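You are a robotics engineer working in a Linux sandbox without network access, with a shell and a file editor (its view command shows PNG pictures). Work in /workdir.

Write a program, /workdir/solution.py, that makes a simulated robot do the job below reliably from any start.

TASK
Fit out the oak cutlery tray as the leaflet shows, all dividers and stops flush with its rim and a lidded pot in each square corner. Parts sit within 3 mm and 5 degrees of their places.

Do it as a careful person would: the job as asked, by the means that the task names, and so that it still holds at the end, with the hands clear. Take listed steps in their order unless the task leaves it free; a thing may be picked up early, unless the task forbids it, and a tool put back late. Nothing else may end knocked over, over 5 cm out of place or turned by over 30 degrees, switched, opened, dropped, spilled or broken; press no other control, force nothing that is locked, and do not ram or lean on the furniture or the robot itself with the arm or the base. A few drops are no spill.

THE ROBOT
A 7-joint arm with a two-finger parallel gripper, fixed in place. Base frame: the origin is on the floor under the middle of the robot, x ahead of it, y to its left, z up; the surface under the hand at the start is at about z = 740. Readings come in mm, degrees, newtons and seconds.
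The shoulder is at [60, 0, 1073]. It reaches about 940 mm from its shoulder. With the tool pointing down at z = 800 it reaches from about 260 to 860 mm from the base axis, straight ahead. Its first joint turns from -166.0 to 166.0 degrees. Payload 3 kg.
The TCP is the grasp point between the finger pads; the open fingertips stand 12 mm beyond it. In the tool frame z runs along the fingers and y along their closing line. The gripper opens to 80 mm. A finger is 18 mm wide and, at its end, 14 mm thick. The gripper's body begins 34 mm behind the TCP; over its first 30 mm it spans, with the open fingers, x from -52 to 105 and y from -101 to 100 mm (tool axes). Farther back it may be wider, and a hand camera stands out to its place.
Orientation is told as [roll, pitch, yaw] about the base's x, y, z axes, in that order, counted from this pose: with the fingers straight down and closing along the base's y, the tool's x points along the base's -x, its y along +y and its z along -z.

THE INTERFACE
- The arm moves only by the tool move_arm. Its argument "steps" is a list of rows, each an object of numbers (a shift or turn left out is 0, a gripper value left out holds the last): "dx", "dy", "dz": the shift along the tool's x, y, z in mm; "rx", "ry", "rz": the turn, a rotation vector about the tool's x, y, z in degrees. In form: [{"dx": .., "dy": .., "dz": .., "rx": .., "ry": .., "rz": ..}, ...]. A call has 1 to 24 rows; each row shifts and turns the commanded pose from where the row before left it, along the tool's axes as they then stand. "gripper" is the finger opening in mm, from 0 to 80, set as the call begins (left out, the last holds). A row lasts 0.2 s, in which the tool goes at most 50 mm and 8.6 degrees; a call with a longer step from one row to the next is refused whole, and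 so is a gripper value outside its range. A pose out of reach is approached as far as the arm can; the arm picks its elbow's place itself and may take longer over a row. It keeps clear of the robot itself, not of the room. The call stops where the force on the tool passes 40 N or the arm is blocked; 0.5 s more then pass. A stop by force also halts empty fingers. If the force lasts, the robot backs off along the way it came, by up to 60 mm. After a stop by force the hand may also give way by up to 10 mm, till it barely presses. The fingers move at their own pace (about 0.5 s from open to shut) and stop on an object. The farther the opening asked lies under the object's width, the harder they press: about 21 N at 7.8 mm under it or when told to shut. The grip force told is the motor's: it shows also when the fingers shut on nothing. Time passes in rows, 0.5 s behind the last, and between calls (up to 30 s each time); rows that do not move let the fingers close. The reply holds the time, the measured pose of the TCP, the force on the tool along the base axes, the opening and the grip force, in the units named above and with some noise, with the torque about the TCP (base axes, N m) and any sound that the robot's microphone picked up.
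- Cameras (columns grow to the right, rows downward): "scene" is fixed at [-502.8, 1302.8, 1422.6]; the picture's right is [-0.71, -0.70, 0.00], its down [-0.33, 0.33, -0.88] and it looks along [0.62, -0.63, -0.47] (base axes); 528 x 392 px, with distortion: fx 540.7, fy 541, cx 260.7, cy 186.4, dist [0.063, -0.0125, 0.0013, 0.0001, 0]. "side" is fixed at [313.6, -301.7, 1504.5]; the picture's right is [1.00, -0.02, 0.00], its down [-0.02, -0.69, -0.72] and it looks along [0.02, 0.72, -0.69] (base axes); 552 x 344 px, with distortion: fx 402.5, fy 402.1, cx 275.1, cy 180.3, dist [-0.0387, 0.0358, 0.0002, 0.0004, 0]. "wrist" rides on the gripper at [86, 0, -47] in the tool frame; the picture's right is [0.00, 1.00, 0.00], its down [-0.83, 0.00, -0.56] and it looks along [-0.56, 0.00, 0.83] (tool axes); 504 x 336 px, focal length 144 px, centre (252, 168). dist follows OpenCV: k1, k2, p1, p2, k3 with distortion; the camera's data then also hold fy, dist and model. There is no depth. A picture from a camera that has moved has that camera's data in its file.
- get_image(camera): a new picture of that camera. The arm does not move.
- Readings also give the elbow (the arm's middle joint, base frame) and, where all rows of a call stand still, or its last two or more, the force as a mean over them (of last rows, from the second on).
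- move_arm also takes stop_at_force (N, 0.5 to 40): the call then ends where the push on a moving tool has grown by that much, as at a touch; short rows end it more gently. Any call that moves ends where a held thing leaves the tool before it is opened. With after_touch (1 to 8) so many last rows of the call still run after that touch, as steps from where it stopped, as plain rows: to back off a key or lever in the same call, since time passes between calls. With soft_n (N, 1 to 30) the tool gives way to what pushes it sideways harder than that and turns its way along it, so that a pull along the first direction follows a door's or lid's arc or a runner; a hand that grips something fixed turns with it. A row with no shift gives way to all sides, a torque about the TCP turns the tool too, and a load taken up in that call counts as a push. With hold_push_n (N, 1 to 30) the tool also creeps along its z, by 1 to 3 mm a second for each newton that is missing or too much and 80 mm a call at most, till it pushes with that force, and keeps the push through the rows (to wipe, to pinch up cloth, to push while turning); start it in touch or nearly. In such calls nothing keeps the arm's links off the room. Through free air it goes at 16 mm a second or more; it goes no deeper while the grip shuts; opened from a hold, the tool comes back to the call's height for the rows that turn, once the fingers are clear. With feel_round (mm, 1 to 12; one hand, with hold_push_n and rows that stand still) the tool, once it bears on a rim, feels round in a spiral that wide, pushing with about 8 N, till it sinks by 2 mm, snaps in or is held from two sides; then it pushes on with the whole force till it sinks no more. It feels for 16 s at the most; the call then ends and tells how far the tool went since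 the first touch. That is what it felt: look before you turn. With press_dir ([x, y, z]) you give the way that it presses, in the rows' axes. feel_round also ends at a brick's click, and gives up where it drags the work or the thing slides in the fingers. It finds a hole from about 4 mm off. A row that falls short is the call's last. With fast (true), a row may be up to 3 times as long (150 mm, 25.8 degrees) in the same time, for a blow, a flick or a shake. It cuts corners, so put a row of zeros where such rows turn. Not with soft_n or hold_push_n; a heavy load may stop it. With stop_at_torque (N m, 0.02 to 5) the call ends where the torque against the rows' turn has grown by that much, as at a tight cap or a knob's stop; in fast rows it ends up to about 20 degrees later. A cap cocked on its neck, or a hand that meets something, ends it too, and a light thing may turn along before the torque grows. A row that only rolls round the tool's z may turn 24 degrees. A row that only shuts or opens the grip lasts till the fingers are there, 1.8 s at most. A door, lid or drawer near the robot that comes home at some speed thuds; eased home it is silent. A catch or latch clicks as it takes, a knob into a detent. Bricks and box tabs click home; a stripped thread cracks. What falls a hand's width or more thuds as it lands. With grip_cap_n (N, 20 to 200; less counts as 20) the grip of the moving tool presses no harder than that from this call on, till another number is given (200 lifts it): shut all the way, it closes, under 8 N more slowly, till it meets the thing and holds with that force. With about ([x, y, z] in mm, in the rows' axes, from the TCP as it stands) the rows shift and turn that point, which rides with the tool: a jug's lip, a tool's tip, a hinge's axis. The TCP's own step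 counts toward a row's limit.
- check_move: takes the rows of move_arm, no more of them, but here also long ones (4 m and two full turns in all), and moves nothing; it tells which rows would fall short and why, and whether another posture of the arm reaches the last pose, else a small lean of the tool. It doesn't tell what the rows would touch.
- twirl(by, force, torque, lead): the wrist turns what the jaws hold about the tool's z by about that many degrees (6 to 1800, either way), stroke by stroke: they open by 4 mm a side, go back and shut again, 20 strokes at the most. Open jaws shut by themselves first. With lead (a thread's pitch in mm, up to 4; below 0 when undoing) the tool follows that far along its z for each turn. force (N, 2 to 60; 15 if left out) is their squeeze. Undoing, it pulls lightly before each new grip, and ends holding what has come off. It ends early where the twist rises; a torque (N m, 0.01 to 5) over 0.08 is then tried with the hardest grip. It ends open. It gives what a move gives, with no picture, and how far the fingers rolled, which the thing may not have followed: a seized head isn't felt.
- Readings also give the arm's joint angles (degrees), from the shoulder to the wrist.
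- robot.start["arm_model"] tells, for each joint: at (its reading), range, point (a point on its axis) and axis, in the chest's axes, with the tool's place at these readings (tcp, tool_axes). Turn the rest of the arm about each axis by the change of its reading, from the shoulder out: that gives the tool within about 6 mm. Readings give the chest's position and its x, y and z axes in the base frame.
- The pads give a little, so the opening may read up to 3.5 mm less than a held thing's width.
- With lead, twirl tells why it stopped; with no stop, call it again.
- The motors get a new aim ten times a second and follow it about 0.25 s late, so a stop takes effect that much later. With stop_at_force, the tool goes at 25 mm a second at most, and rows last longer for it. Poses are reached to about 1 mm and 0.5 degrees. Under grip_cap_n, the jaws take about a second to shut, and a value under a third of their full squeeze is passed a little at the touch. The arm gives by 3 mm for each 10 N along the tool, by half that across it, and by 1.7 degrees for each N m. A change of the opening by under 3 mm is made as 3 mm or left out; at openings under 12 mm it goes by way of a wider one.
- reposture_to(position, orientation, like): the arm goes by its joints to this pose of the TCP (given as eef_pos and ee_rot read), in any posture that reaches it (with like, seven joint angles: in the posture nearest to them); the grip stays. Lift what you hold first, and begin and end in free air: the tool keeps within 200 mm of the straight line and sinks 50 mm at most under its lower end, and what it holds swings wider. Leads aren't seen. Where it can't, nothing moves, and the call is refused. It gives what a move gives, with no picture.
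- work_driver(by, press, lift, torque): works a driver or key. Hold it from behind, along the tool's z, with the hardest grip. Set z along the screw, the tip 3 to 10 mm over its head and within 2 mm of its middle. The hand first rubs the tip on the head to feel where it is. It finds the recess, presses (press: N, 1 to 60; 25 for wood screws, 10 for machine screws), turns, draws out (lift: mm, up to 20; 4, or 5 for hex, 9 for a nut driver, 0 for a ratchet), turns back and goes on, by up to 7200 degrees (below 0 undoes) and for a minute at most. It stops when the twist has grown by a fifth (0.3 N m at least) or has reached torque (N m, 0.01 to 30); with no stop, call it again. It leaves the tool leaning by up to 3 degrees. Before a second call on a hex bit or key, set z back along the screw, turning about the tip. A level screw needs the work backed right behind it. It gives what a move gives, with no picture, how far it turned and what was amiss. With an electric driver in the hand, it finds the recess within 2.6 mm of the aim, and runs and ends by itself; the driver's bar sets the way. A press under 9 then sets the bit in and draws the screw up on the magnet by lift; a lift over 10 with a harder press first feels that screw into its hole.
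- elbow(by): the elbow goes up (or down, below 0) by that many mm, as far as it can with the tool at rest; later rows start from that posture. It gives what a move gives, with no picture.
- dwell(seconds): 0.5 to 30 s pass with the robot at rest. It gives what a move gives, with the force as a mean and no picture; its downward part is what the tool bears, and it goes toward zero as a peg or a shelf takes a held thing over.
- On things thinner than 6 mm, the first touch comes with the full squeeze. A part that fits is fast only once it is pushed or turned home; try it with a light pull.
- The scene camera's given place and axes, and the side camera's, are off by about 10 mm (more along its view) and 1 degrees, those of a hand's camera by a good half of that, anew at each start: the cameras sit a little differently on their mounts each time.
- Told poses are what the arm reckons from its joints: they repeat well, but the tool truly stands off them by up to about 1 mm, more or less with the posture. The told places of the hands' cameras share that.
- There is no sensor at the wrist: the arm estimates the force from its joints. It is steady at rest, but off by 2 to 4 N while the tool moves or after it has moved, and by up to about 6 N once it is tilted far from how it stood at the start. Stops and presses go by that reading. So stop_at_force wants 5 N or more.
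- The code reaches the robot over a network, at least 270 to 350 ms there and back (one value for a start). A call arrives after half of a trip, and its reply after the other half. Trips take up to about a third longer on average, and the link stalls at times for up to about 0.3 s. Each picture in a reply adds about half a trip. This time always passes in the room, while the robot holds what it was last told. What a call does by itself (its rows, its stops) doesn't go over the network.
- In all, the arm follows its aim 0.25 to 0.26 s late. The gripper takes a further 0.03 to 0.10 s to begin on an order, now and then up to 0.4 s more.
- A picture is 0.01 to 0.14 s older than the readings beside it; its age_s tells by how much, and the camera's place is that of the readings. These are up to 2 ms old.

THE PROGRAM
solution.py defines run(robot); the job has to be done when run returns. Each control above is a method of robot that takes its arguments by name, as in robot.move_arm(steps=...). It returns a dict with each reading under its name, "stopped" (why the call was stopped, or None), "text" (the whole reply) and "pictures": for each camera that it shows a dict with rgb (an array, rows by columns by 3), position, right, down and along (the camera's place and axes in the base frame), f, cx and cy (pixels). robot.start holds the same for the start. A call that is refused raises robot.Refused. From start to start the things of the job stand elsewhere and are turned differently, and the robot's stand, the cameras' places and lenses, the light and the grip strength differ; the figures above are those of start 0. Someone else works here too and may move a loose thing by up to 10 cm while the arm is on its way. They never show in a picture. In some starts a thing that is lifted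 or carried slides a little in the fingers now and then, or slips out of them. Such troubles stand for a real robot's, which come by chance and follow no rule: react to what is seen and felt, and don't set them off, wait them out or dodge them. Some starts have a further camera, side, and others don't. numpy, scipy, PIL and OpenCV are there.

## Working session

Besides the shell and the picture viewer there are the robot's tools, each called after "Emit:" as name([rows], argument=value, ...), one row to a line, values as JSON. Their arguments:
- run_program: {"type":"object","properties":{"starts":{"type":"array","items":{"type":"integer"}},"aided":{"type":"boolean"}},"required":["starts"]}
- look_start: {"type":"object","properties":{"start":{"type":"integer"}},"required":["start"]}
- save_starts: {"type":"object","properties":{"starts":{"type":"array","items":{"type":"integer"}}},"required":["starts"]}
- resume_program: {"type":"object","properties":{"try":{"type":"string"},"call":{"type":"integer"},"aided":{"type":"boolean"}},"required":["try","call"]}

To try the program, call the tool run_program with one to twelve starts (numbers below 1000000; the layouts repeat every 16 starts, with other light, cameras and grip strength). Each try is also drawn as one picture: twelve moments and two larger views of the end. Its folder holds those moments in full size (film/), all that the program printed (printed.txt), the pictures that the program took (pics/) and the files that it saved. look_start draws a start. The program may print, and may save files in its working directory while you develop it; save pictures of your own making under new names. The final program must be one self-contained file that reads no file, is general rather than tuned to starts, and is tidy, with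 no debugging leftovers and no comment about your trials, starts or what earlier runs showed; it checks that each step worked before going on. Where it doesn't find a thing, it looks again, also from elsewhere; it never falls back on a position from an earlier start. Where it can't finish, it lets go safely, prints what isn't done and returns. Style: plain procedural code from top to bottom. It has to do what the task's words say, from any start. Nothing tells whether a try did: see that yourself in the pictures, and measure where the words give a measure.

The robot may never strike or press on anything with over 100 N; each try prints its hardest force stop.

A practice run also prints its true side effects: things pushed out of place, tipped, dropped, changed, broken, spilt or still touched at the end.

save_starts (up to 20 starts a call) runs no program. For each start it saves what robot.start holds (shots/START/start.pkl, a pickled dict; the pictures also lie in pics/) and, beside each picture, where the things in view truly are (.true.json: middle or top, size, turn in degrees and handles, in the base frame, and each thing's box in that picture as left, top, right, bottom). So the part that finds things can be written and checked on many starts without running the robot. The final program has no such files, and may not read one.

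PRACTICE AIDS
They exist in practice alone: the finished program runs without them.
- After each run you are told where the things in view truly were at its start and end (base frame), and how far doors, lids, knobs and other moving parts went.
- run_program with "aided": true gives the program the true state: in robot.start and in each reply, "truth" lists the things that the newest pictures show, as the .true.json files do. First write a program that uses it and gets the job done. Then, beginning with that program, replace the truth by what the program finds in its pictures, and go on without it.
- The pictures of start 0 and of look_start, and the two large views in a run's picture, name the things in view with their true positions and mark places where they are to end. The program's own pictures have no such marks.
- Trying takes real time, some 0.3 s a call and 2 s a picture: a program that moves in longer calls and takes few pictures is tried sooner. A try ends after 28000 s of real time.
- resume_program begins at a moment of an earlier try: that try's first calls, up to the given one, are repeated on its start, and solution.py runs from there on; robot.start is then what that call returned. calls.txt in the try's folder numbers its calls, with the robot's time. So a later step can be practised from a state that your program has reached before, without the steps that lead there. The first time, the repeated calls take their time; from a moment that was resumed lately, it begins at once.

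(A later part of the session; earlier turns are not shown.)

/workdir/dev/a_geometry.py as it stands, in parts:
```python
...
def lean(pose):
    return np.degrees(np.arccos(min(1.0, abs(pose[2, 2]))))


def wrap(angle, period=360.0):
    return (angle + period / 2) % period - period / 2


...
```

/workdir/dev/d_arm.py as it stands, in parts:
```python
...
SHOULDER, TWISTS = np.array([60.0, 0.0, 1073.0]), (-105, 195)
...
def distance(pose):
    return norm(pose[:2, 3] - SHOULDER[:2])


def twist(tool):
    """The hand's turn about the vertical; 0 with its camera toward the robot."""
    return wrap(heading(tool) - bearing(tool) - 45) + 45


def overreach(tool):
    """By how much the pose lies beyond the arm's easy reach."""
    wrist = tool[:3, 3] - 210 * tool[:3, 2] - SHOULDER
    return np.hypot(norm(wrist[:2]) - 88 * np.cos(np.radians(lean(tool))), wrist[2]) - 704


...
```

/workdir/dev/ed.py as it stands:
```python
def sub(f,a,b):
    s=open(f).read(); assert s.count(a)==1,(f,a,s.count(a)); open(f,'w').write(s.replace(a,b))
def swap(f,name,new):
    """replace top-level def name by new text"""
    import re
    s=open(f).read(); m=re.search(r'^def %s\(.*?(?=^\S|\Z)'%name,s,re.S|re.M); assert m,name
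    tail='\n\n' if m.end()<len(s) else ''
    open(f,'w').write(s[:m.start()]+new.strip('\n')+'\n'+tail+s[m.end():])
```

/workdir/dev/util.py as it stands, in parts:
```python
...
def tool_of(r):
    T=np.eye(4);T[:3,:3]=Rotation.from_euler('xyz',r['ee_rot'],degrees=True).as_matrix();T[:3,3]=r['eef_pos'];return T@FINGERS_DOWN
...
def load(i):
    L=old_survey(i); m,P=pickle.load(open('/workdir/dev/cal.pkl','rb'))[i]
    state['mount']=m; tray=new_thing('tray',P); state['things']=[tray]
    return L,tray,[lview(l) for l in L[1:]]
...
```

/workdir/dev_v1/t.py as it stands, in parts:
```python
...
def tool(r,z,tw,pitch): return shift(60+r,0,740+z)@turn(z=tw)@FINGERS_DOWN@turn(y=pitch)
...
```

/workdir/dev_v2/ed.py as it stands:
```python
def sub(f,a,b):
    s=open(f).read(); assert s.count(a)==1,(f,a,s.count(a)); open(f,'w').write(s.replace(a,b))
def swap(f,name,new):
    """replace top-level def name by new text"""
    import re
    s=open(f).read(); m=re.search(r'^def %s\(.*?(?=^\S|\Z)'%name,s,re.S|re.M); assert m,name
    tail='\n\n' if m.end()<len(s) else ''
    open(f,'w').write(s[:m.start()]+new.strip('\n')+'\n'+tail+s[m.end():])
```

```bash
cd /workdir/runs; for s in 20 33; do echo == $s; sed -n '/INJECTED/,$p' 018_start$s/dev.txt | cut -c1-230 | grep -v 'variants\|again' | awk '!s[substr($0,index($0,$3))]++' | head -75; done
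```

```text
== 20
145s c77 INJECTED DROP cross [457.00 -565.10 846.90]
151s c78 stopped: injected drop [-0.10 -0.30 0.10] [456.80 -565.20 847.00]
151s c78 SETBACK cross it slipped out of the fingers
178s c91    locate [0.22 0.22 0.22 0.17] 0.54
178s c91 found True [444.86 -596.72 762.12 87.58 -23.50 -23.47] up 0.00 [cross divider [-0.87 -0.23 -0.18] -30.00 90]
178s c91 plan cross 16 []
178s c91    detour 18 10 76.96 [-17.00 3.00 22.00 -0.00 127.28 -127.28] 44.00 [847.12 -9.82 904.50 33.75 -85.33 33.75] 0.17 29.42 90.00 -45.16
196s c95 pre-grasp cross 28 0.54 [-0.25 0.36 -0.09 -0.04 0.02 -0.02]
201s c97 gripped 43.30 [-0.22 -0.14 0.24 -0.10 -0.25 0.04]
222s c103 elbow [62.10 98.30 -82.30 97.50 -19.50 11.80 119.30] 89.41
223s c104 drift [-2.98 0.03 -0.49 -0.05 0.85 -0.09]
230s c111    fits [[0.55 [-0.09 -0.10 -0.16]] [0.51 [-0.09 -0.10 -0.16]]]
235s c113 set down [16.42 0.97 -0.76 -0.27 -0.07 -0.75] [1.60 1.30 0.10]
243s c117 short [71.40 58.40 -96.40 97.70 -26.50 18.80 84.10] [-14.93 0.15 2.35 -0.03 0.65 0.04]
250s c119 unwound [-20.30 -30.50 17.30 132.30 8.80 77.20 -38.10]
250s c119 SETBACK cross the arm fell short
258s c122 drift [1.86 -0.23 0.25 -0.10 0.30 -0.15]
276s c132    locate [0.27 0.26 0.24 0.19] 0.59
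312s c145    locate [0.32 0.31 0.31 0.31] 0.69
312s c145 found True [971.60 -145.35 744.30 -43.38 -99.22 99.36] up 0.00 [cross divider [-0.43 0.27 -0.34] -47.00 90]
312s c145 plan cross 0 []
312s c145    detour 0 10 inf
312s c145    slides 0 140 0 [60 60 60 60 60 60]
312s c145 SETBACK cross the hand can't get at it
326s c146 END [cross]
== 33
144s c77 INJECTED DROP cross [681.50 -113.10 847.30]
150s c78 stopped: injected drop [0.10 0.50 0.60] [681.50 -113.20 847.10]
150s c78 SETBACK cross it slipped out of the fingers
176s c91    locate [0.23 0.23 0.23 0.18] 0.52
176s c91 found True [695.52 -156.49 762.43 -13.87 120.45 -120.19] up -0.00 [cross divider [-0.53 -0.09 -0.38] 13.00 90]
176s c91 plan cross 11 []
176s c91    detour 11 10 inf
176s c91    slides 20 51 406 [50 50 51 51 51 51]
176s c91    detour 516 10 10.28 [0.00 0.00 52.00 0.00 180.00 0.00] 56.00 [555.84 519.77 740.00 0.00 0.00 76.35] 0.14 -15.78 0.00 30.00
176s c91 make room pot
196s c95 pre-grasp pot 28 0.54 [0.47 -0.35 -0.35 -0.01 0.15 -0.85]
202s c97 gripped 55.40 [-0.07 0.12 0.46 -0.09 -0.26 -0.08]
221s c108    fits [[0.38 [-1.34 -0.70 0.16]] [0.57 [0.62 -3.59 -0.59]]]
225s c110 set down [0.13 0.38 0.36 -0.13 -0.02 -0.11] [0.20 0.80 1.40]
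229s c112 plan cross 16 []
229s c112    detour 16 10 inf
229s c112    slides 20 75 411 [25 26 27 28 29 30]
229s c112 slide [700.53 -177.91 778.38 20.60 -178.82 -0.00] [15.92 -68.17 -0.00]
242s c114 stopped: stopped in row 16: the force on the tool changed by as much  [-0.70 1.00 0.80] [699.50 -178.30 778.40]
243s c115    pressing [0.82 -0.31 -0.02 -0.10 -0.10 0.04] [-1.50 1.30 4.10]
247s c116    slid [1.09 -0.07 2.18 -0.10 -0.00 0.04] [1.30 0.30 1.20]
274s c130    locate [0.26 0.25 0.25 0.23] 0.53
274s c130 found True [703.40 -190.32 766.53 120.91 13.79 8.08] up -0.52 [cross divider [0.28 0.58 -1.03] 13.00 122]
274s c130 plan cross 0 []
274s c130    detour 0 10 inf
274s c130    slides 18 89 371 [24 24 24 24 25 25]
274s c130 slide [707.72 -208.58 771.73 92.50 154.42 0.00] [-6.49 -39.47 0.00]
295s c133 stopped: stopped in row 13: the force on the tool changed by as much  [1.40 -0.60 2.70] [707.90 -208.80 779.10]
296s c134    pressing [-0.64 0.09 -7.07 -0.20 0.00 -0.04] [1.20 -1.10 6.20]
298s c135    slid [0.18 0.18 -5.47 0.00 0.00 -0.14] [0.80 0.40 -0.20]
324s c149    locate [0.32 0.32 0.32 0.31] 0.57
324s c149 found True [704.60 -199.96 744.85 -12.83 121.82 -119.86] up -0.02 [cross divider [-0.24 1.46 -0.50] 12.00 90]
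324s c149    slides 18 60 384 [23 23 23 24 24 25]
324s c149 slide [709.24 -221.46 760.50 106.00 -145.48 -0.00] [4.21 -19.55 -0.00]
340s c151 stopped: stopped in row 17: the force on the tool changed by as much  [0.10 -0.10 0.40] [709.10 -221.40 760.70]
341s c152    pressing [0.14 -0.01 -0.10 0.10 -0.00 -0.04] [-1.50 0.70 4.00]
343s c153    slid [-1.86 0.13 0.10 0.10 -0.00 -0.04] [-1.00 3.30 3.00]
372s c168    locate [0.33 0.33 0.33 0.32] 0.59
372s c168 found True [709.14 -217.01 744.68 90.67 10.03 9.74] up -0.02 [cross divider [0.08 0.48 -0.27] 13.00 90]
372s c168 plan cross 4 []
372s c168    detour 6 9 85.70 [11.83 9.50 22.00 -0.00 127.28 -127.28] 44.00 [667.32 551.62 904.50 66.45 -71.05 66.45] 1.08 32.09 90.00 -45.48
388s c172 pre-grasp cross 44 0.52 [-0.02 -0.18 -0.29 -0.00 -0.04 0.08]
393s c174 gripped 43.20 [0.15 0.25 0.11 -0.03 0.01 0.12]
394s c175 stopped: stopped in row 3: the held thing left the tool; the commande [0.70 -2.10 0.10] [724.50 -235.50 802.80]
420s c188    locate [0.32 0.32 0.32 0.30] 0.58
420s c188 found True [709.15 -217.34 744.30 -13.28 120.79 -120.46] up -0.00 [cross divider [0.06 0.81 -0.25] 13.00 90]
420s c188 plan cross 5 []
420s c188    detour 8 9 85.57 [-17.00 -9.50 22.00 -90.00 -0.00 -0.00] 44.00 [667.32 551.62 904.50 72.10 67.42 -72.10] 0.16 31.90 90.00 -45.48
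435s c192 pre-grasp cross 49 0.47 [-0.16 0.09 -0.29 0.00 0.21 0.07]
440s c194 gripped 43.20 [-0.26 0.04 -0.51 -0.05 -0.10 -0.23]
462s c200 elbow [100.90 94.80 -83.40 91.30 -21.60 14.40 117.20] 90.00
469s c208    fits [[0.65 [-0.34 -0.05 -0.07]] [0.61 [-0.33 -0.05 -0.07]]]
474s c210 set down [-0.56 -0.29 -0.09 -0.08 -0.07 -0.03] [1.00 -2.80 0.70]
477s c212 plan cross 234 [17 18 20 20 20 21 21 21]
482s c214 elbow [68.40 19.90 -17.60 88.40 -96.40 55.60 111.40] 89.90
514s c240 pre-grasp cross 53 0.27 [-0.00 1.87 1.37 1.52 0.00 0.10]
514s c240 SETBACK cross it is no longer where it was
563s c274    locate [0.32 0.31 0.29 0.20] 0.60
580s c277 drift [-0.31 0.45 1.60 0.20 0.00 0.02]
598s c287    locate [0.26 0.26 0.26 0.26] 0.68
598s c287 found True [853.31 541.03 744.63 -4.06 -125.34 125.35] up 0.00 [cross divider [0.13 -0.08 -0.63] -4.00 90]
598s c287    detour 0 8 inf
598s c287    slides 0 0 0 []
598s c287 SETBACK cross the hand can't get at it
607s c288 END [cross]
```

```bash
cd /workdir/runs; for s in 34; do echo == $s; sed -n '/INJECTED/,$p' 018_start$s/dev.txt | cut -c1-200 | grep -v 'variants\|again\|fits\|locate\|tray\|settle' | head -70; done
```

```text
== 34
140s c77 INJECTED DROP cross [498.50 462.90 846.90]
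145s c78 stopped: injected drop [-0.60 1.10 -1.20] [498.30 462.80 846.80]
145s c78 SETBACK cross it slipped out of the fingers
170s c91 found True [495.44 463.32 742.71 -28.27 68.25 -120.40] up 0.51 [cross divider [0.23 0.05 0.00] 45.00 59]
170s c91 plan cross 0 []
170s c91    detour 0 10 inf
170s c91    slides 44 94 41 [51 51 51 52 52 52]
170s c91    detour 562 10 -1.55 [0.00 0.00 25.50 68.88 -166.30 -0.00] 13.00 [668.25 299.70 740.00 0.00 0.00 -3.77] 0.09 25.97 0.00 15.00
170s c91 make room lid
187s c95 pre-grasp lid 28 0.39 [0.51 -0.53 -0.64 -0.03 0.05 -0.18]
192s c97 gripped 12.60 [0.67 -0.24 0.30 -0.28 -0.03 -0.10]
208s c109 set down [0.14 0.32 0.21 -0.05 0.02 0.11] [0.00 1.00 -0.80]
211s c111 plan cross 0 []
211s c111    detour 0 10 inf
211s c111    slides 44 95 41 [51 51 51 52 52 52]
211s c111    detour 430 10 5.34 [0.00 0.00 52.00 127.28 -127.28 0.00] 56.00 [576.26 250.33 740.00 0.00 0.00 -34.13] 0.15 67.44 0.00 30.00
211s c111 make room pot
218s c114 pre-grasp pot 32 0.55 [0.22 0.18 -1.26 -0.13 -0.04 0.30]
222s c116 gripped 55.30 [0.59 0.39 0.47 0.16 -0.14 0.18]
240s c128 set down [-0.18 0.36 0.32 0.02 0.04 -0.19] [0.10 1.70 -0.30]
244s c130 plan cross 0 []
244s c130    detour 0 10 inf
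244s c130    slides 44 98 41 [27 50 51 51 51 51]
244s c130 slide [476.79 409.93 770.72 155.79 -90.17 0.00] [120.00 -0.26 -0.00]
252s c132 stopped: stopped in row 13: the force on the tool changed by as much  [0.50 1.30 -1.20] [476.80 410.30 780.00]
253s c133    pressing [-0.13 -0.32 -9.08 -0.10 -0.10 0.27] [-0.80 -0.40 3.40]
258s c134    slid [0.21 0.57 -6.38 -0.30 -0.10 0.27] [0.00 1.10 -1.30]
322s c162 found True [498.88 470.40 742.38 57.79 23.73 40.40] up 0.48 [cross divider [-0.43 0.27 -0.04] 45.00 62]
322s c162 plan cross 0 []
322s c162    detour 0 10 inf
322s c162    slides 44 132 41 [48 49 49 49 49 50]
322s c162 slide [516.65 452.47 769.61 166.15 -69.23 0.00] [0.04 10.00 0.00]
338s c164 stopped: stopped in row 13: the force on the tool changed by as much  [0.10 1.20 -0.80] [516.30 453.00 777.80]
339s c165    pressing [-0.91 -0.13 -7.99 0.20 0.10 -0.14] [-0.10 2.90 1.40]
341s c166    slid [0.12 0.68 -5.29 0.10 0.10 -0.04] [0.20 0.90 -0.70]
370s c181 found True [498.72 471.61 743.42 -30.18 72.83 -118.21] up 0.45 [cross divider [-0.61 0.30 -0.31] 45.00 62]
370s c181 plan cross 0 []
370s c181    detour 0 10 inf
370s c181    slides 44 125 39 [45 48 48 48 48 49]
370s c181 slide [547.56 492.54 769.73 166.24 -69.02 0.00] [92.33 -38.42 -0.00]
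386s c183 stopped: stopped in row 14: the force on the tool changed by as much  [0.40 0.70 0.10] [547.30 492.80 774.70]
387s c184    pressing [-0.58 -0.36 -4.87 -0.00 -0.20 -0.19] [0.00 0.60 2.80]
392s c185    slid [-0.11 0.99 -2.47 -0.20 -0.30 -0.19] [0.60 1.40 -1.60]
421s c200 found True [575.60 429.47 745.04 -43.70 101.32 -98.65] up -0.03 [cross divider [-0.58 0.64 -0.44] 47.00 90]
421s c200 plan cross 0 []
421s c200    detour 0 10 inf
421s c200    slides 36 20 277 [23 23 23 24 24 41]
421s c200 slide [591.58 414.36 760.44 144.32 -107.57 0.00] [9.13 4.08 0.00]
438s c202 stopped: stopped in row 17: the force on the tool changed by as much  [0.10 0.20 -2.00] [591.60 413.90 760.60]
439s c203    pressing [0.38 -0.02 -0.06 0.10 -0.00 -0.10] [-1.10 -0.30 2.10]
440s c204    slid [-0.20 0.47 0.24 0.00 0.00 -0.10] [-2.00 0.00 3.60]
468s c219 found True [582.52 432.77 744.94 -43.43 100.92 -98.98] up -0.02 [cross divider [-0.49 0.36 -0.51] 47.00 90]
468s c219 plan cross 12 []
468s c219    detour 14 10 66.36 [-17.00 -9.50 22.00 -90.00 -0.00 -0.00] 44.00 [820.23 233.89 904.50 90.05 53.02 -90.05] 1.11 8.57 90.00 -45.50
485s c223 pre-grasp cross 56 0.46 [0.21 -0.11 -0.22 0.02 -0.01 0.07]
490s c225 gripped 43.00 [-0.18 0.02 0.45 0.19 -0.23 -0.23]
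507s c230 elbow [80.10 96.40 -83.90 97.90 -19.20 11.90 117.00] 89.84
518s c240 set down [-0.26 -0.20 0.01 -0.19 0.11 -0.08] [0.50 3.40 0.10]
521s c242 plan cross 244 [6 9 10 12 13 13 15 15]
526s c244 elbow [58.00 16.50 -33.70 95.10 -94.90 52.80 113.60] 89.80
558s c270 pre-grasp cross 60 0.53 [-0.11 -0.51 -0.21 -0.05 0.10 0.09]
563s c272 gripped 8.00 [-0.57 -0.24 -0.87 0.02 -0.21 -0.42]
592s c291 drift [0.80 1.55 -0.04 0.40 0.21 0.02]
597s c298 hover cross 63 0.41 [0.63 0.49 0.52 0.03 -0.01 -0.03] 0.00 0
620s c316 down 64 0.41 [0.30 1.60 -1.60] 33.00 [33.46 33.45 33.38 33.37]
625s c319 down 65 0.55 [1.50 1.00 -1.80] 1.00 [1.18 1.16 1.47 1.45]
644s c328 seated cross 67 [0.48 0.43] [0.43 0.38 0.65 0.60] True
674s c341 seated cross 71 [0.50 0.45] [-0.10 -0.05 0.14 0.19] True
676s c342 END []
```

```bash
cd /workdir/dev; cat calls.py | head -20; python3 - <<'EOF'
import pickle,numpy as np
np.set_printoptions(suppress=True,linewidth=200,precision=1)
start,calls=pickle.load(open('/workdir/runs/018_start33/calls.pkl','rb'))
m=start['arm_model']; print(m['range'])
for k in range(207,241):
    n,kw,r=calls[k]
    T=[t for t in r.get('truth') or [] if 'cross' in t['name']]
    print(k+1,n,len(kw.get('steps',[])),r.get('eef_pos'),r.get('ee_rot'),r.get('joint angles'),r.get('elbow'),[(t['centre'],t['tilt']) for t in T], [l for l in r['text'].split('\n') if 'sound' in l.lower() or 'heard' in l.lower()])
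EOF
```

```text
import sys,pickle,numpy as np
np.set_printoptions(suppress=True,precision=1,linewidth=200)
run,a,b=sys.argv[1],int(sys.argv[2]),int(sys.argv[3]); pat=sys.argv[4] if len(sys.argv)>4 else None
start,calls=pickle.load(open(f'/workdir/runs/{run}/calls.pkl','rb'))
n=0
for k,(name,kw,r) in enumerate(calls,1):
    if a<=k<=b:
        if name=='get_image':
            print(k,'image',n,[(t['centre'],t['yaw'],t['tilt']) for t in r.get('truth',[]) if pat and pat in t['name']])
        else:
            st=kw.get('steps',[])
            print(k,name,len(st),{x:y for x,y in kw.items() if x!='steps'},r['time'],r['eef_pos'],r['ee_rot'],r['gripper_width'],r['gripper_force'],r['ft_force'],(r['stopped'] or '')[:50],[ (x,r[x]) for x in r if 'sound' in x or 'heard' in x])
    n+=name=='get_image'
[[-164.0, 164.0], [-99.0, 99.0], [-164.0, 164.0], [6.0, 174.0], [-164.0, 164.0], [-33.0, 179.0], [-209.0, 119.0]]
208 get_image 0 None None None None [([665.0, 529.0, 931.0], 90)] []
209 move_arm 2 [656.7, 530.2, 933.7] [-176.8, -90.0, 173.2] [100.5, 96.3, -83.2, 90.3, -20.8, 14.6, 118.0] [83.9, 322.9, 1028.0] [([666.0, 530.0, 916.0], 90)] []
210 move_arm 5 [656.4, 530.3, 922.0] [-173.9, -90.0, 170.3] [100.4, 97.5, -82.9, 89.8, -20.5, 15.0, 118.8] [84.0, 322.0, 1022.0] [([666.0, 529.0, 905.0], 90)] []
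211 move_arm 3 [656.5, 530.1, 922.0] [-175.8, -90.0, 172.3] [100.4, 97.5, -82.9, 89.8, -20.5, 15.0, 118.8] [84.0, 322.0, 1022.0] [([839.0, 518.0, 768.0], 90)] []
212 move_arm 4 [606.7, 532.9, 921.6] [-174.6, -90.0, 171.1] [108.9, 96.7, -81.6, 97.9, -20.2, 15.4, 119.0] [36.0, 321.9, 1024.1] [([852.0, 519.0, 744.0], 90)] ['heard: thud']
213 move_arm 8 [605.9, 534.1, 1275.6] [-76.4, -90.0, 72.8] [109.9, 61.3, -92.7, 93.5, -26.9, 19.1, 87.8] [44.1, 287.0, 1227.9] [([852.0, 519.0, 744.0], 90)] []
214 elbow 0 [606.4, 533.4, 1275.5] [172.2, -89.9, -175.8] [68.4, 19.9, -17.6, 88.4, -96.4, 55.6, 111.4] [150.2, 160.1, 1343.0] [([852.0, 519.0, 744.0], 90)] []
215 move_arm 1 [605.9, 533.9, 1275.5] [169.3, -90.0, -172.9] [68.5, 19.9, -17.7, 88.4, -96.4, 55.5, 111.4] [150.2, 160.1, 1343.0] [([852.0, 519.0, 744.0], 90)] []
216 move_arm 2 [605.6, 534.2, 1237.7] [-0.1, -77.4, -3.4] [65.3, 20.2, -14.8, 88.4, -82.7, 51.5, 103.0] [156.0, 158.0, 1342.1] [([852.0, 519.0, 744.0], 90)] []
217 move_arm 2 [605.9, 535.1, 1221.9] [0.3, -64.7, -3.9] [61.2, 20.8, -11.2, 85.9, -66.2, 50.2, 90.6] [164.0, 157.1, 1340.2] [([852.0, 519.0, 744.0], 90)] []
218 move_arm 2 [605.8, 534.3, 1203.3] [-0.3, -51.5, -3.5] [56.8, 22.4, -7.0, 82.2, -49.6, 52.6, 77.9] [175.9, 159.1, 1333.8] [([852.0, 519.0, 744.0], 90)] []
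219 move_arm 2 [606.2, 534.8, 1180.4] [0.1, -38.7, -3.6] [52.3, 25.4, -2.8, 77.1, -35.0, 57.6, 67.5] [192.1, 163.9, 1322.9] [([852.0, 519.0, 744.0], 90)] []
220 move_arm 2 [605.5, 534.7, 1155.9] [-0.1, -25.8, -3.5] [48.1, 30.1, 0.9, 69.5, -22.7, 65.9, 59.1] [212.0, 172.0, 1305.1] [([852.0, 519.0, 744.0], 90)] []
221 move_arm 2 [603.3, 531.3, 1154.7] [0.1, -13.0, -3.6] [44.5, 36.9, 4.1, 55.4, -12.7, 79.7, 52.5] [238.0, 182.9, 1276.0] [([852.0, 519.0, 744.0], 90)] []
222 move_arm 2 [582.0, 510.6, 1151.9] [0.1, -0.3, -3.4] [40.5, 37.7, 7.1, 52.0, -4.5, 90.2, 49.5] [250.1, 174.9, 1273.0] [([852.0, 519.0, 744.0], 90)] []
223 move_arm 2 [590.0, 502.2, 1151.5] [0.0, -0.2, 9.0] [38.7, 37.8, 8.6, 52.1, -5.4, 90.3, 36.5] [254.1, 171.1, 1272.9] [([852.0, 519.0, 744.0], 90)] []
224 move_arm 2 [597.4, 494.1, 1151.7] [0.0, -0.3, 22.1] [36.9, 37.7, 10.2, 52.3, -6.3, 90.2, 23.0] [257.1, 166.0, 1273.2] [([852.0, 519.0, 744.0], 90)] []
225 move_arm 2 [606.0, 485.3, 1152.0] [0.0, -0.3, 35.1] [35.1, 38.0, 11.8, 51.9, -7.3, 90.4, 9.3] [261.1, 163.1, 1272.1] [([852.0, 519.0, 744.0], 90)] []
226 move_arm 2 [612.9, 476.5, 1152.6] [0.0, -0.3, 47.8] [33.4, 37.9, 13.4, 52.2, -8.2, 90.3, -3.9] [265.2, 158.0, 1272.9] [([852.0, 519.0, 744.0], 90)] []
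227 move_arm 2 [620.6, 467.9, 1152.3] [-0.1, -0.3, 60.5] [31.6, 38.1, 14.9, 52.1, -9.2, 90.5, -17.2] [268.0, 153.0, 1271.9] [([852.0, 519.0, 744.0], 90)] []
228 move_arm 2 [627.6, 458.4, 1152.4] [-0.1, -0.3, 73.3] [29.8, 38.1, 16.5, 52.3, -10.1, 90.4, -30.5] [272.0, 148.0, 1272.8] [([852.0, 519.0, 744.0], 90)] []
229 move_arm 2 [635.0, 449.6, 1152.5] [-0.2, 0.1, 86.4] [28.3, 38.8, 18.0, 51.3, -11.4, 91.2, -44.1] [276.0, 145.0, 1270.0] [([852.0, 519.0, 744.0], 90)] []
230 move_arm 2 [658.5, 467.8, 1154.6] [-0.1, -12.7, 86.3] [23.5, 38.4, 21.3, 55.1, -4.0, 79.6, -46.4] [282.8, 130.0, 1273.1] [([852.0, 519.0, 744.0], 90)] []
231 move_arm 2 [661.3, 471.0, 1156.1] [-0.1, -25.6, 86.4] [15.8, 32.2, 26.1, 69.9, 6.4, 63.8, -52.1] [271.8, 97.8, 1301.1] [([852.0, 519.0, 744.0], 90)] []
232 move_arm 2 [661.5, 470.9, 1181.8] [-0.6, -38.3, 86.4] [8.8, 27.9, 31.5, 78.2, 18.5, 53.6, -60.0] [260.9, 74.8, 1319.1] [([852.0, 519.0, 744.0], 90)] []
233 move_arm 2 [660.8, 470.7, 1202.9] [-0.7, -51.4, 86.6] [1.5, 26.0, 38.5, 84.2, 33.3, 45.8, -71.4] [255.1, 57.2, 1329.2] [([852.0, 519.0, 744.0], 90)] []
234 move_arm 2 [660.6, 470.4, 1222.6] [-0.3, -64.2, 86.3] [-5.7, 26.0, 46.3, 87.7, 49.1, 41.4, -84.4] [255.0, 41.1, 1332.0] [([852.0, 519.0, 744.0], 90)] []
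235 move_arm 2 [660.9, 470.1, 1238.0] [-1.4, -77.0, 87.2] [-12.4, 28.3, 54.5, 89.6, 64.9, 39.3, -99.3] [262.0, 24.1, 1329.1] [([852.0, 519.0, 744.0], 90)] []
236 move_arm 2 [660.7, 471.4, 1274.8] [-34.7, -89.6, 120.9] [-18.3, 32.3, 63.2, 88.7, 75.9, 39.9, -110.0] [273.0, 7.2, 1320.0] [([852.0, 519.0, 744.0], 90)] []
237 move_arm 1 [661.1, 471.2, 1274.3] [-27.1, -89.6, 113.3] [-18.2, 32.3, 63.2, 88.6, 75.8, 39.9, -109.9] [273.0, 7.2, 1320.0] [([852.0, 519.0, 744.0], 90)] []
238 move_arm 8 [662.2, 470.4, 957.4] [-56.6, -89.7, 142.9] [-13.4, 59.5, 54.8, 93.4, 80.9, 40.0, -144.7] [364.1, -3.0, 1192.0] [([852.0, 519.0, 744.0], 90)] []
239 dwell 0 [661.8, 470.2, 957.4] [-26.5, -89.6, 112.8] [-13.5, 59.4, 54.9, 93.6, 81.0, 39.8, -144.6] [363.9, -3.1, 1193.0] [([852.0, 519.0, 744.0], 90)] []
240 get_image 0 None None None None [([852.0, 519.0, 744.0], 90)] []
241 move_arm 1 [661.6, 470.2, 976.7] [-17.7, -89.6, 104.0] [-14.1, 57.3, 55.7, 94.4, 81.3, 39.5, -143.1] [359.0, -5.0, 1204.2] [([852.0, 519.0, 744.0], 90)] []
```

View /workdir/runs/018_start33/film.png

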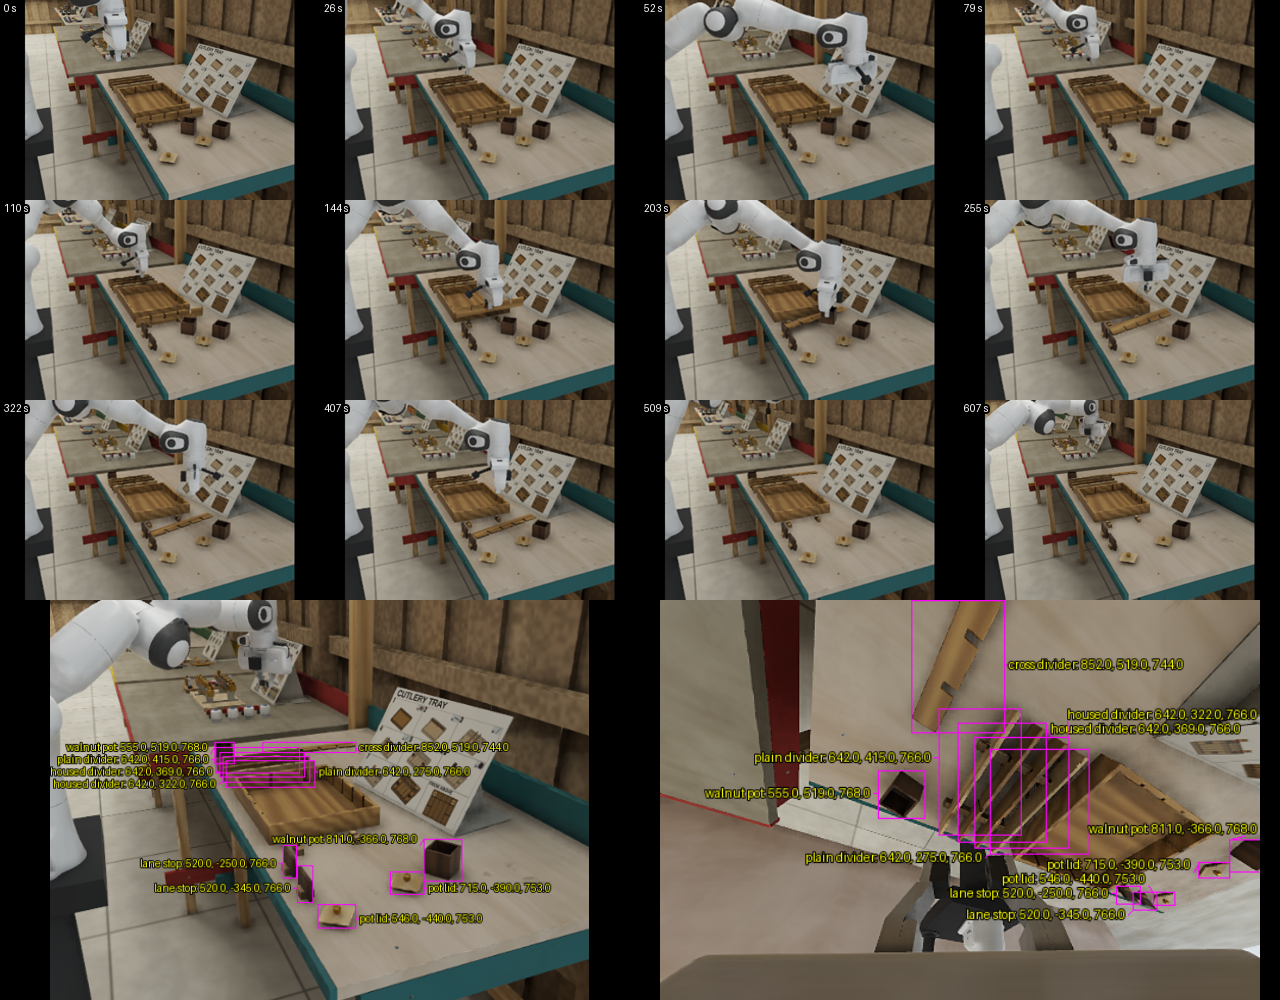

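```bash
cd /workdir/dev; cp -r /workdir/dev /workdir/dev_v3 2>/dev/null; cat > /tmp/e.py <<'EOF'
exec(open('ed.py').read())
swap('d_arm.py','overreach','''
def posture(tool):
    """With the elbow right on top: how far the wrist lies beyond easy reach, and the angles of its three joints."""
    along, offset = tool[:3, 2], np.r_[tool[:2, 3] - SHOULDER[:2], 0] / distance(tool)
    for _ in range(4):
        wrist = tool[:3, 3] - 210 * along - 88 * offset - SHOULDER
        reach, radius = norm(wrist), norm(wrist[:2])
        slope = np.arcsin(wrist[2] / reach) - np.arccos(min(1.0, reach / 786 + 60.6 / reach)) - 0.212
        forearm = np.array([*wrist[:2] / radius * np.cos(slope), np.sin(slope)])
        offset = forearm - (forearm @ along) * along
        offset /= norm(offset) + 1e-9
    sideways = (along[1] * wrist[0] - along[0] * wrist[1]) / radius
    swivel = np.arctan2(sideways, (forearm[2] * (forearm @ along) - along[2]) / np.cos(slope))
    roll = np.degrees(np.arctan2(offset @ tool[:3, 1], -offset @ tool[:3, 0]))
    return reach - 704, np.degrees(swivel), np.degrees(np.arccos(forearm @ along)), wrap(roll + twist(tool)) - twist(tool)
''')
EOF
python3 /tmp/e.py; cat > t3.py <<'EOF'
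exec(open('util.py').read())
import time
for run,ks in (('018_start33',[5,20,60,214,216,218,220,222,229,231,233,235,237,238,210]),('018_start34',[244,268,230])):
    start,calls=pickle.load(open(f'/workdir/runs/{run}/calls.pkl','rb'))
    for k in ks:
        r=calls[k-1][2]
        if 'eef_pos' in r:
            T=tool_of(r); print(k,r['joint angles'],np.array(posture(T)),round(twist(T)),round(lean(T)))
t=time.time(); [posture(T) for _ in range(1000)]; print(time.time()-t)
EOF
python3 t3.py
```

```text
5 [54.4, 8.6, -29.9, 114.8, 4.8, 57.8, 18.9] [-184.01   -0.26   57.97   22.43] -22 0
20 [9.0, 24.8, -4.7, 105.5, 2.7, 49.8, -176.9] [-146.31    0.13   50.01 -175.3 ] 175 0
214 [68.4, 19.9, -17.6, 88.4, -96.4, 55.6, 111.4] [ -86.97 -100.9    59.82  110.81] -48 90
216 [65.3, 20.2, -14.8, 88.4, -82.7, 51.5, 103.0] [-85.95 -86.97  55.11 103.3 ] -48 77
218 [56.8, 22.4, -7.0, 82.2, -49.6, 52.6, 77.9] [-65.97 -52.47  54.29  79.01] -48 52
220 [48.1, 30.1, 0.9, 69.5, -22.7, 65.9, 59.1] [-33.37 -22.25  65.94  58.91] -48 26
222 [40.5, 37.7, 7.1, 52.0, -4.5, 90.2, 49.5] [-0.9  -0.16 90.53 47.81] -48 0
229 [28.3, 38.8, 18.0, 51.3, -11.4, 91.2, -44.1] [ -0.16  -0.21  91.03 -48.32] 48 0
231 [15.8, 32.2, 26.1, 69.9, 6.4, 63.8, -52.1] [-32.95  22.02  66.12 -59.11] 48 26
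233 [1.5, 26.0, 38.5, 84.2, 33.3, 45.8, -71.4] [-67.68  52.35  53.53 -79.4 ] 48 51
235 [-12.4, 28.3, 54.5, 89.6, 64.9, 39.3, -99.3] [ -86.38   86.51   54.79 -103.27] 48 77
237 [-18.2, 32.3, 63.2, 88.6, 75.8, 39.9, -109.9] [ -86.41  100.28   59.86 -110.62] 48 90
238 [-13.4, 59.5, 54.8, 93.4, 80.9, 40.0, -144.7] [-106.13  112.83   69.91 -141.32] 48 90
210 [100.4, 97.5, -82.9, 89.8, -20.5, 15.0, 118.8] [ -76.75 -116.33   66.92  141.61] -45 90
244 [58.0, 16.5, -33.7, 95.1, -94.9, 52.8, 113.6] [-109.95 -101.79   59.7   112.78] -47 90
268 [-17.2, 48.9, 21.4, 96.4, 103.4, 62.9, -150.4] [-116.13  113.89   73.89 -147.25] 49 90
230 [80.1, 96.4, -83.9, 97.9, -19.2, 11.9, 117.0] [-102.03 -116.19   68.23  142.87] -46 90
0.07551717758178711
```

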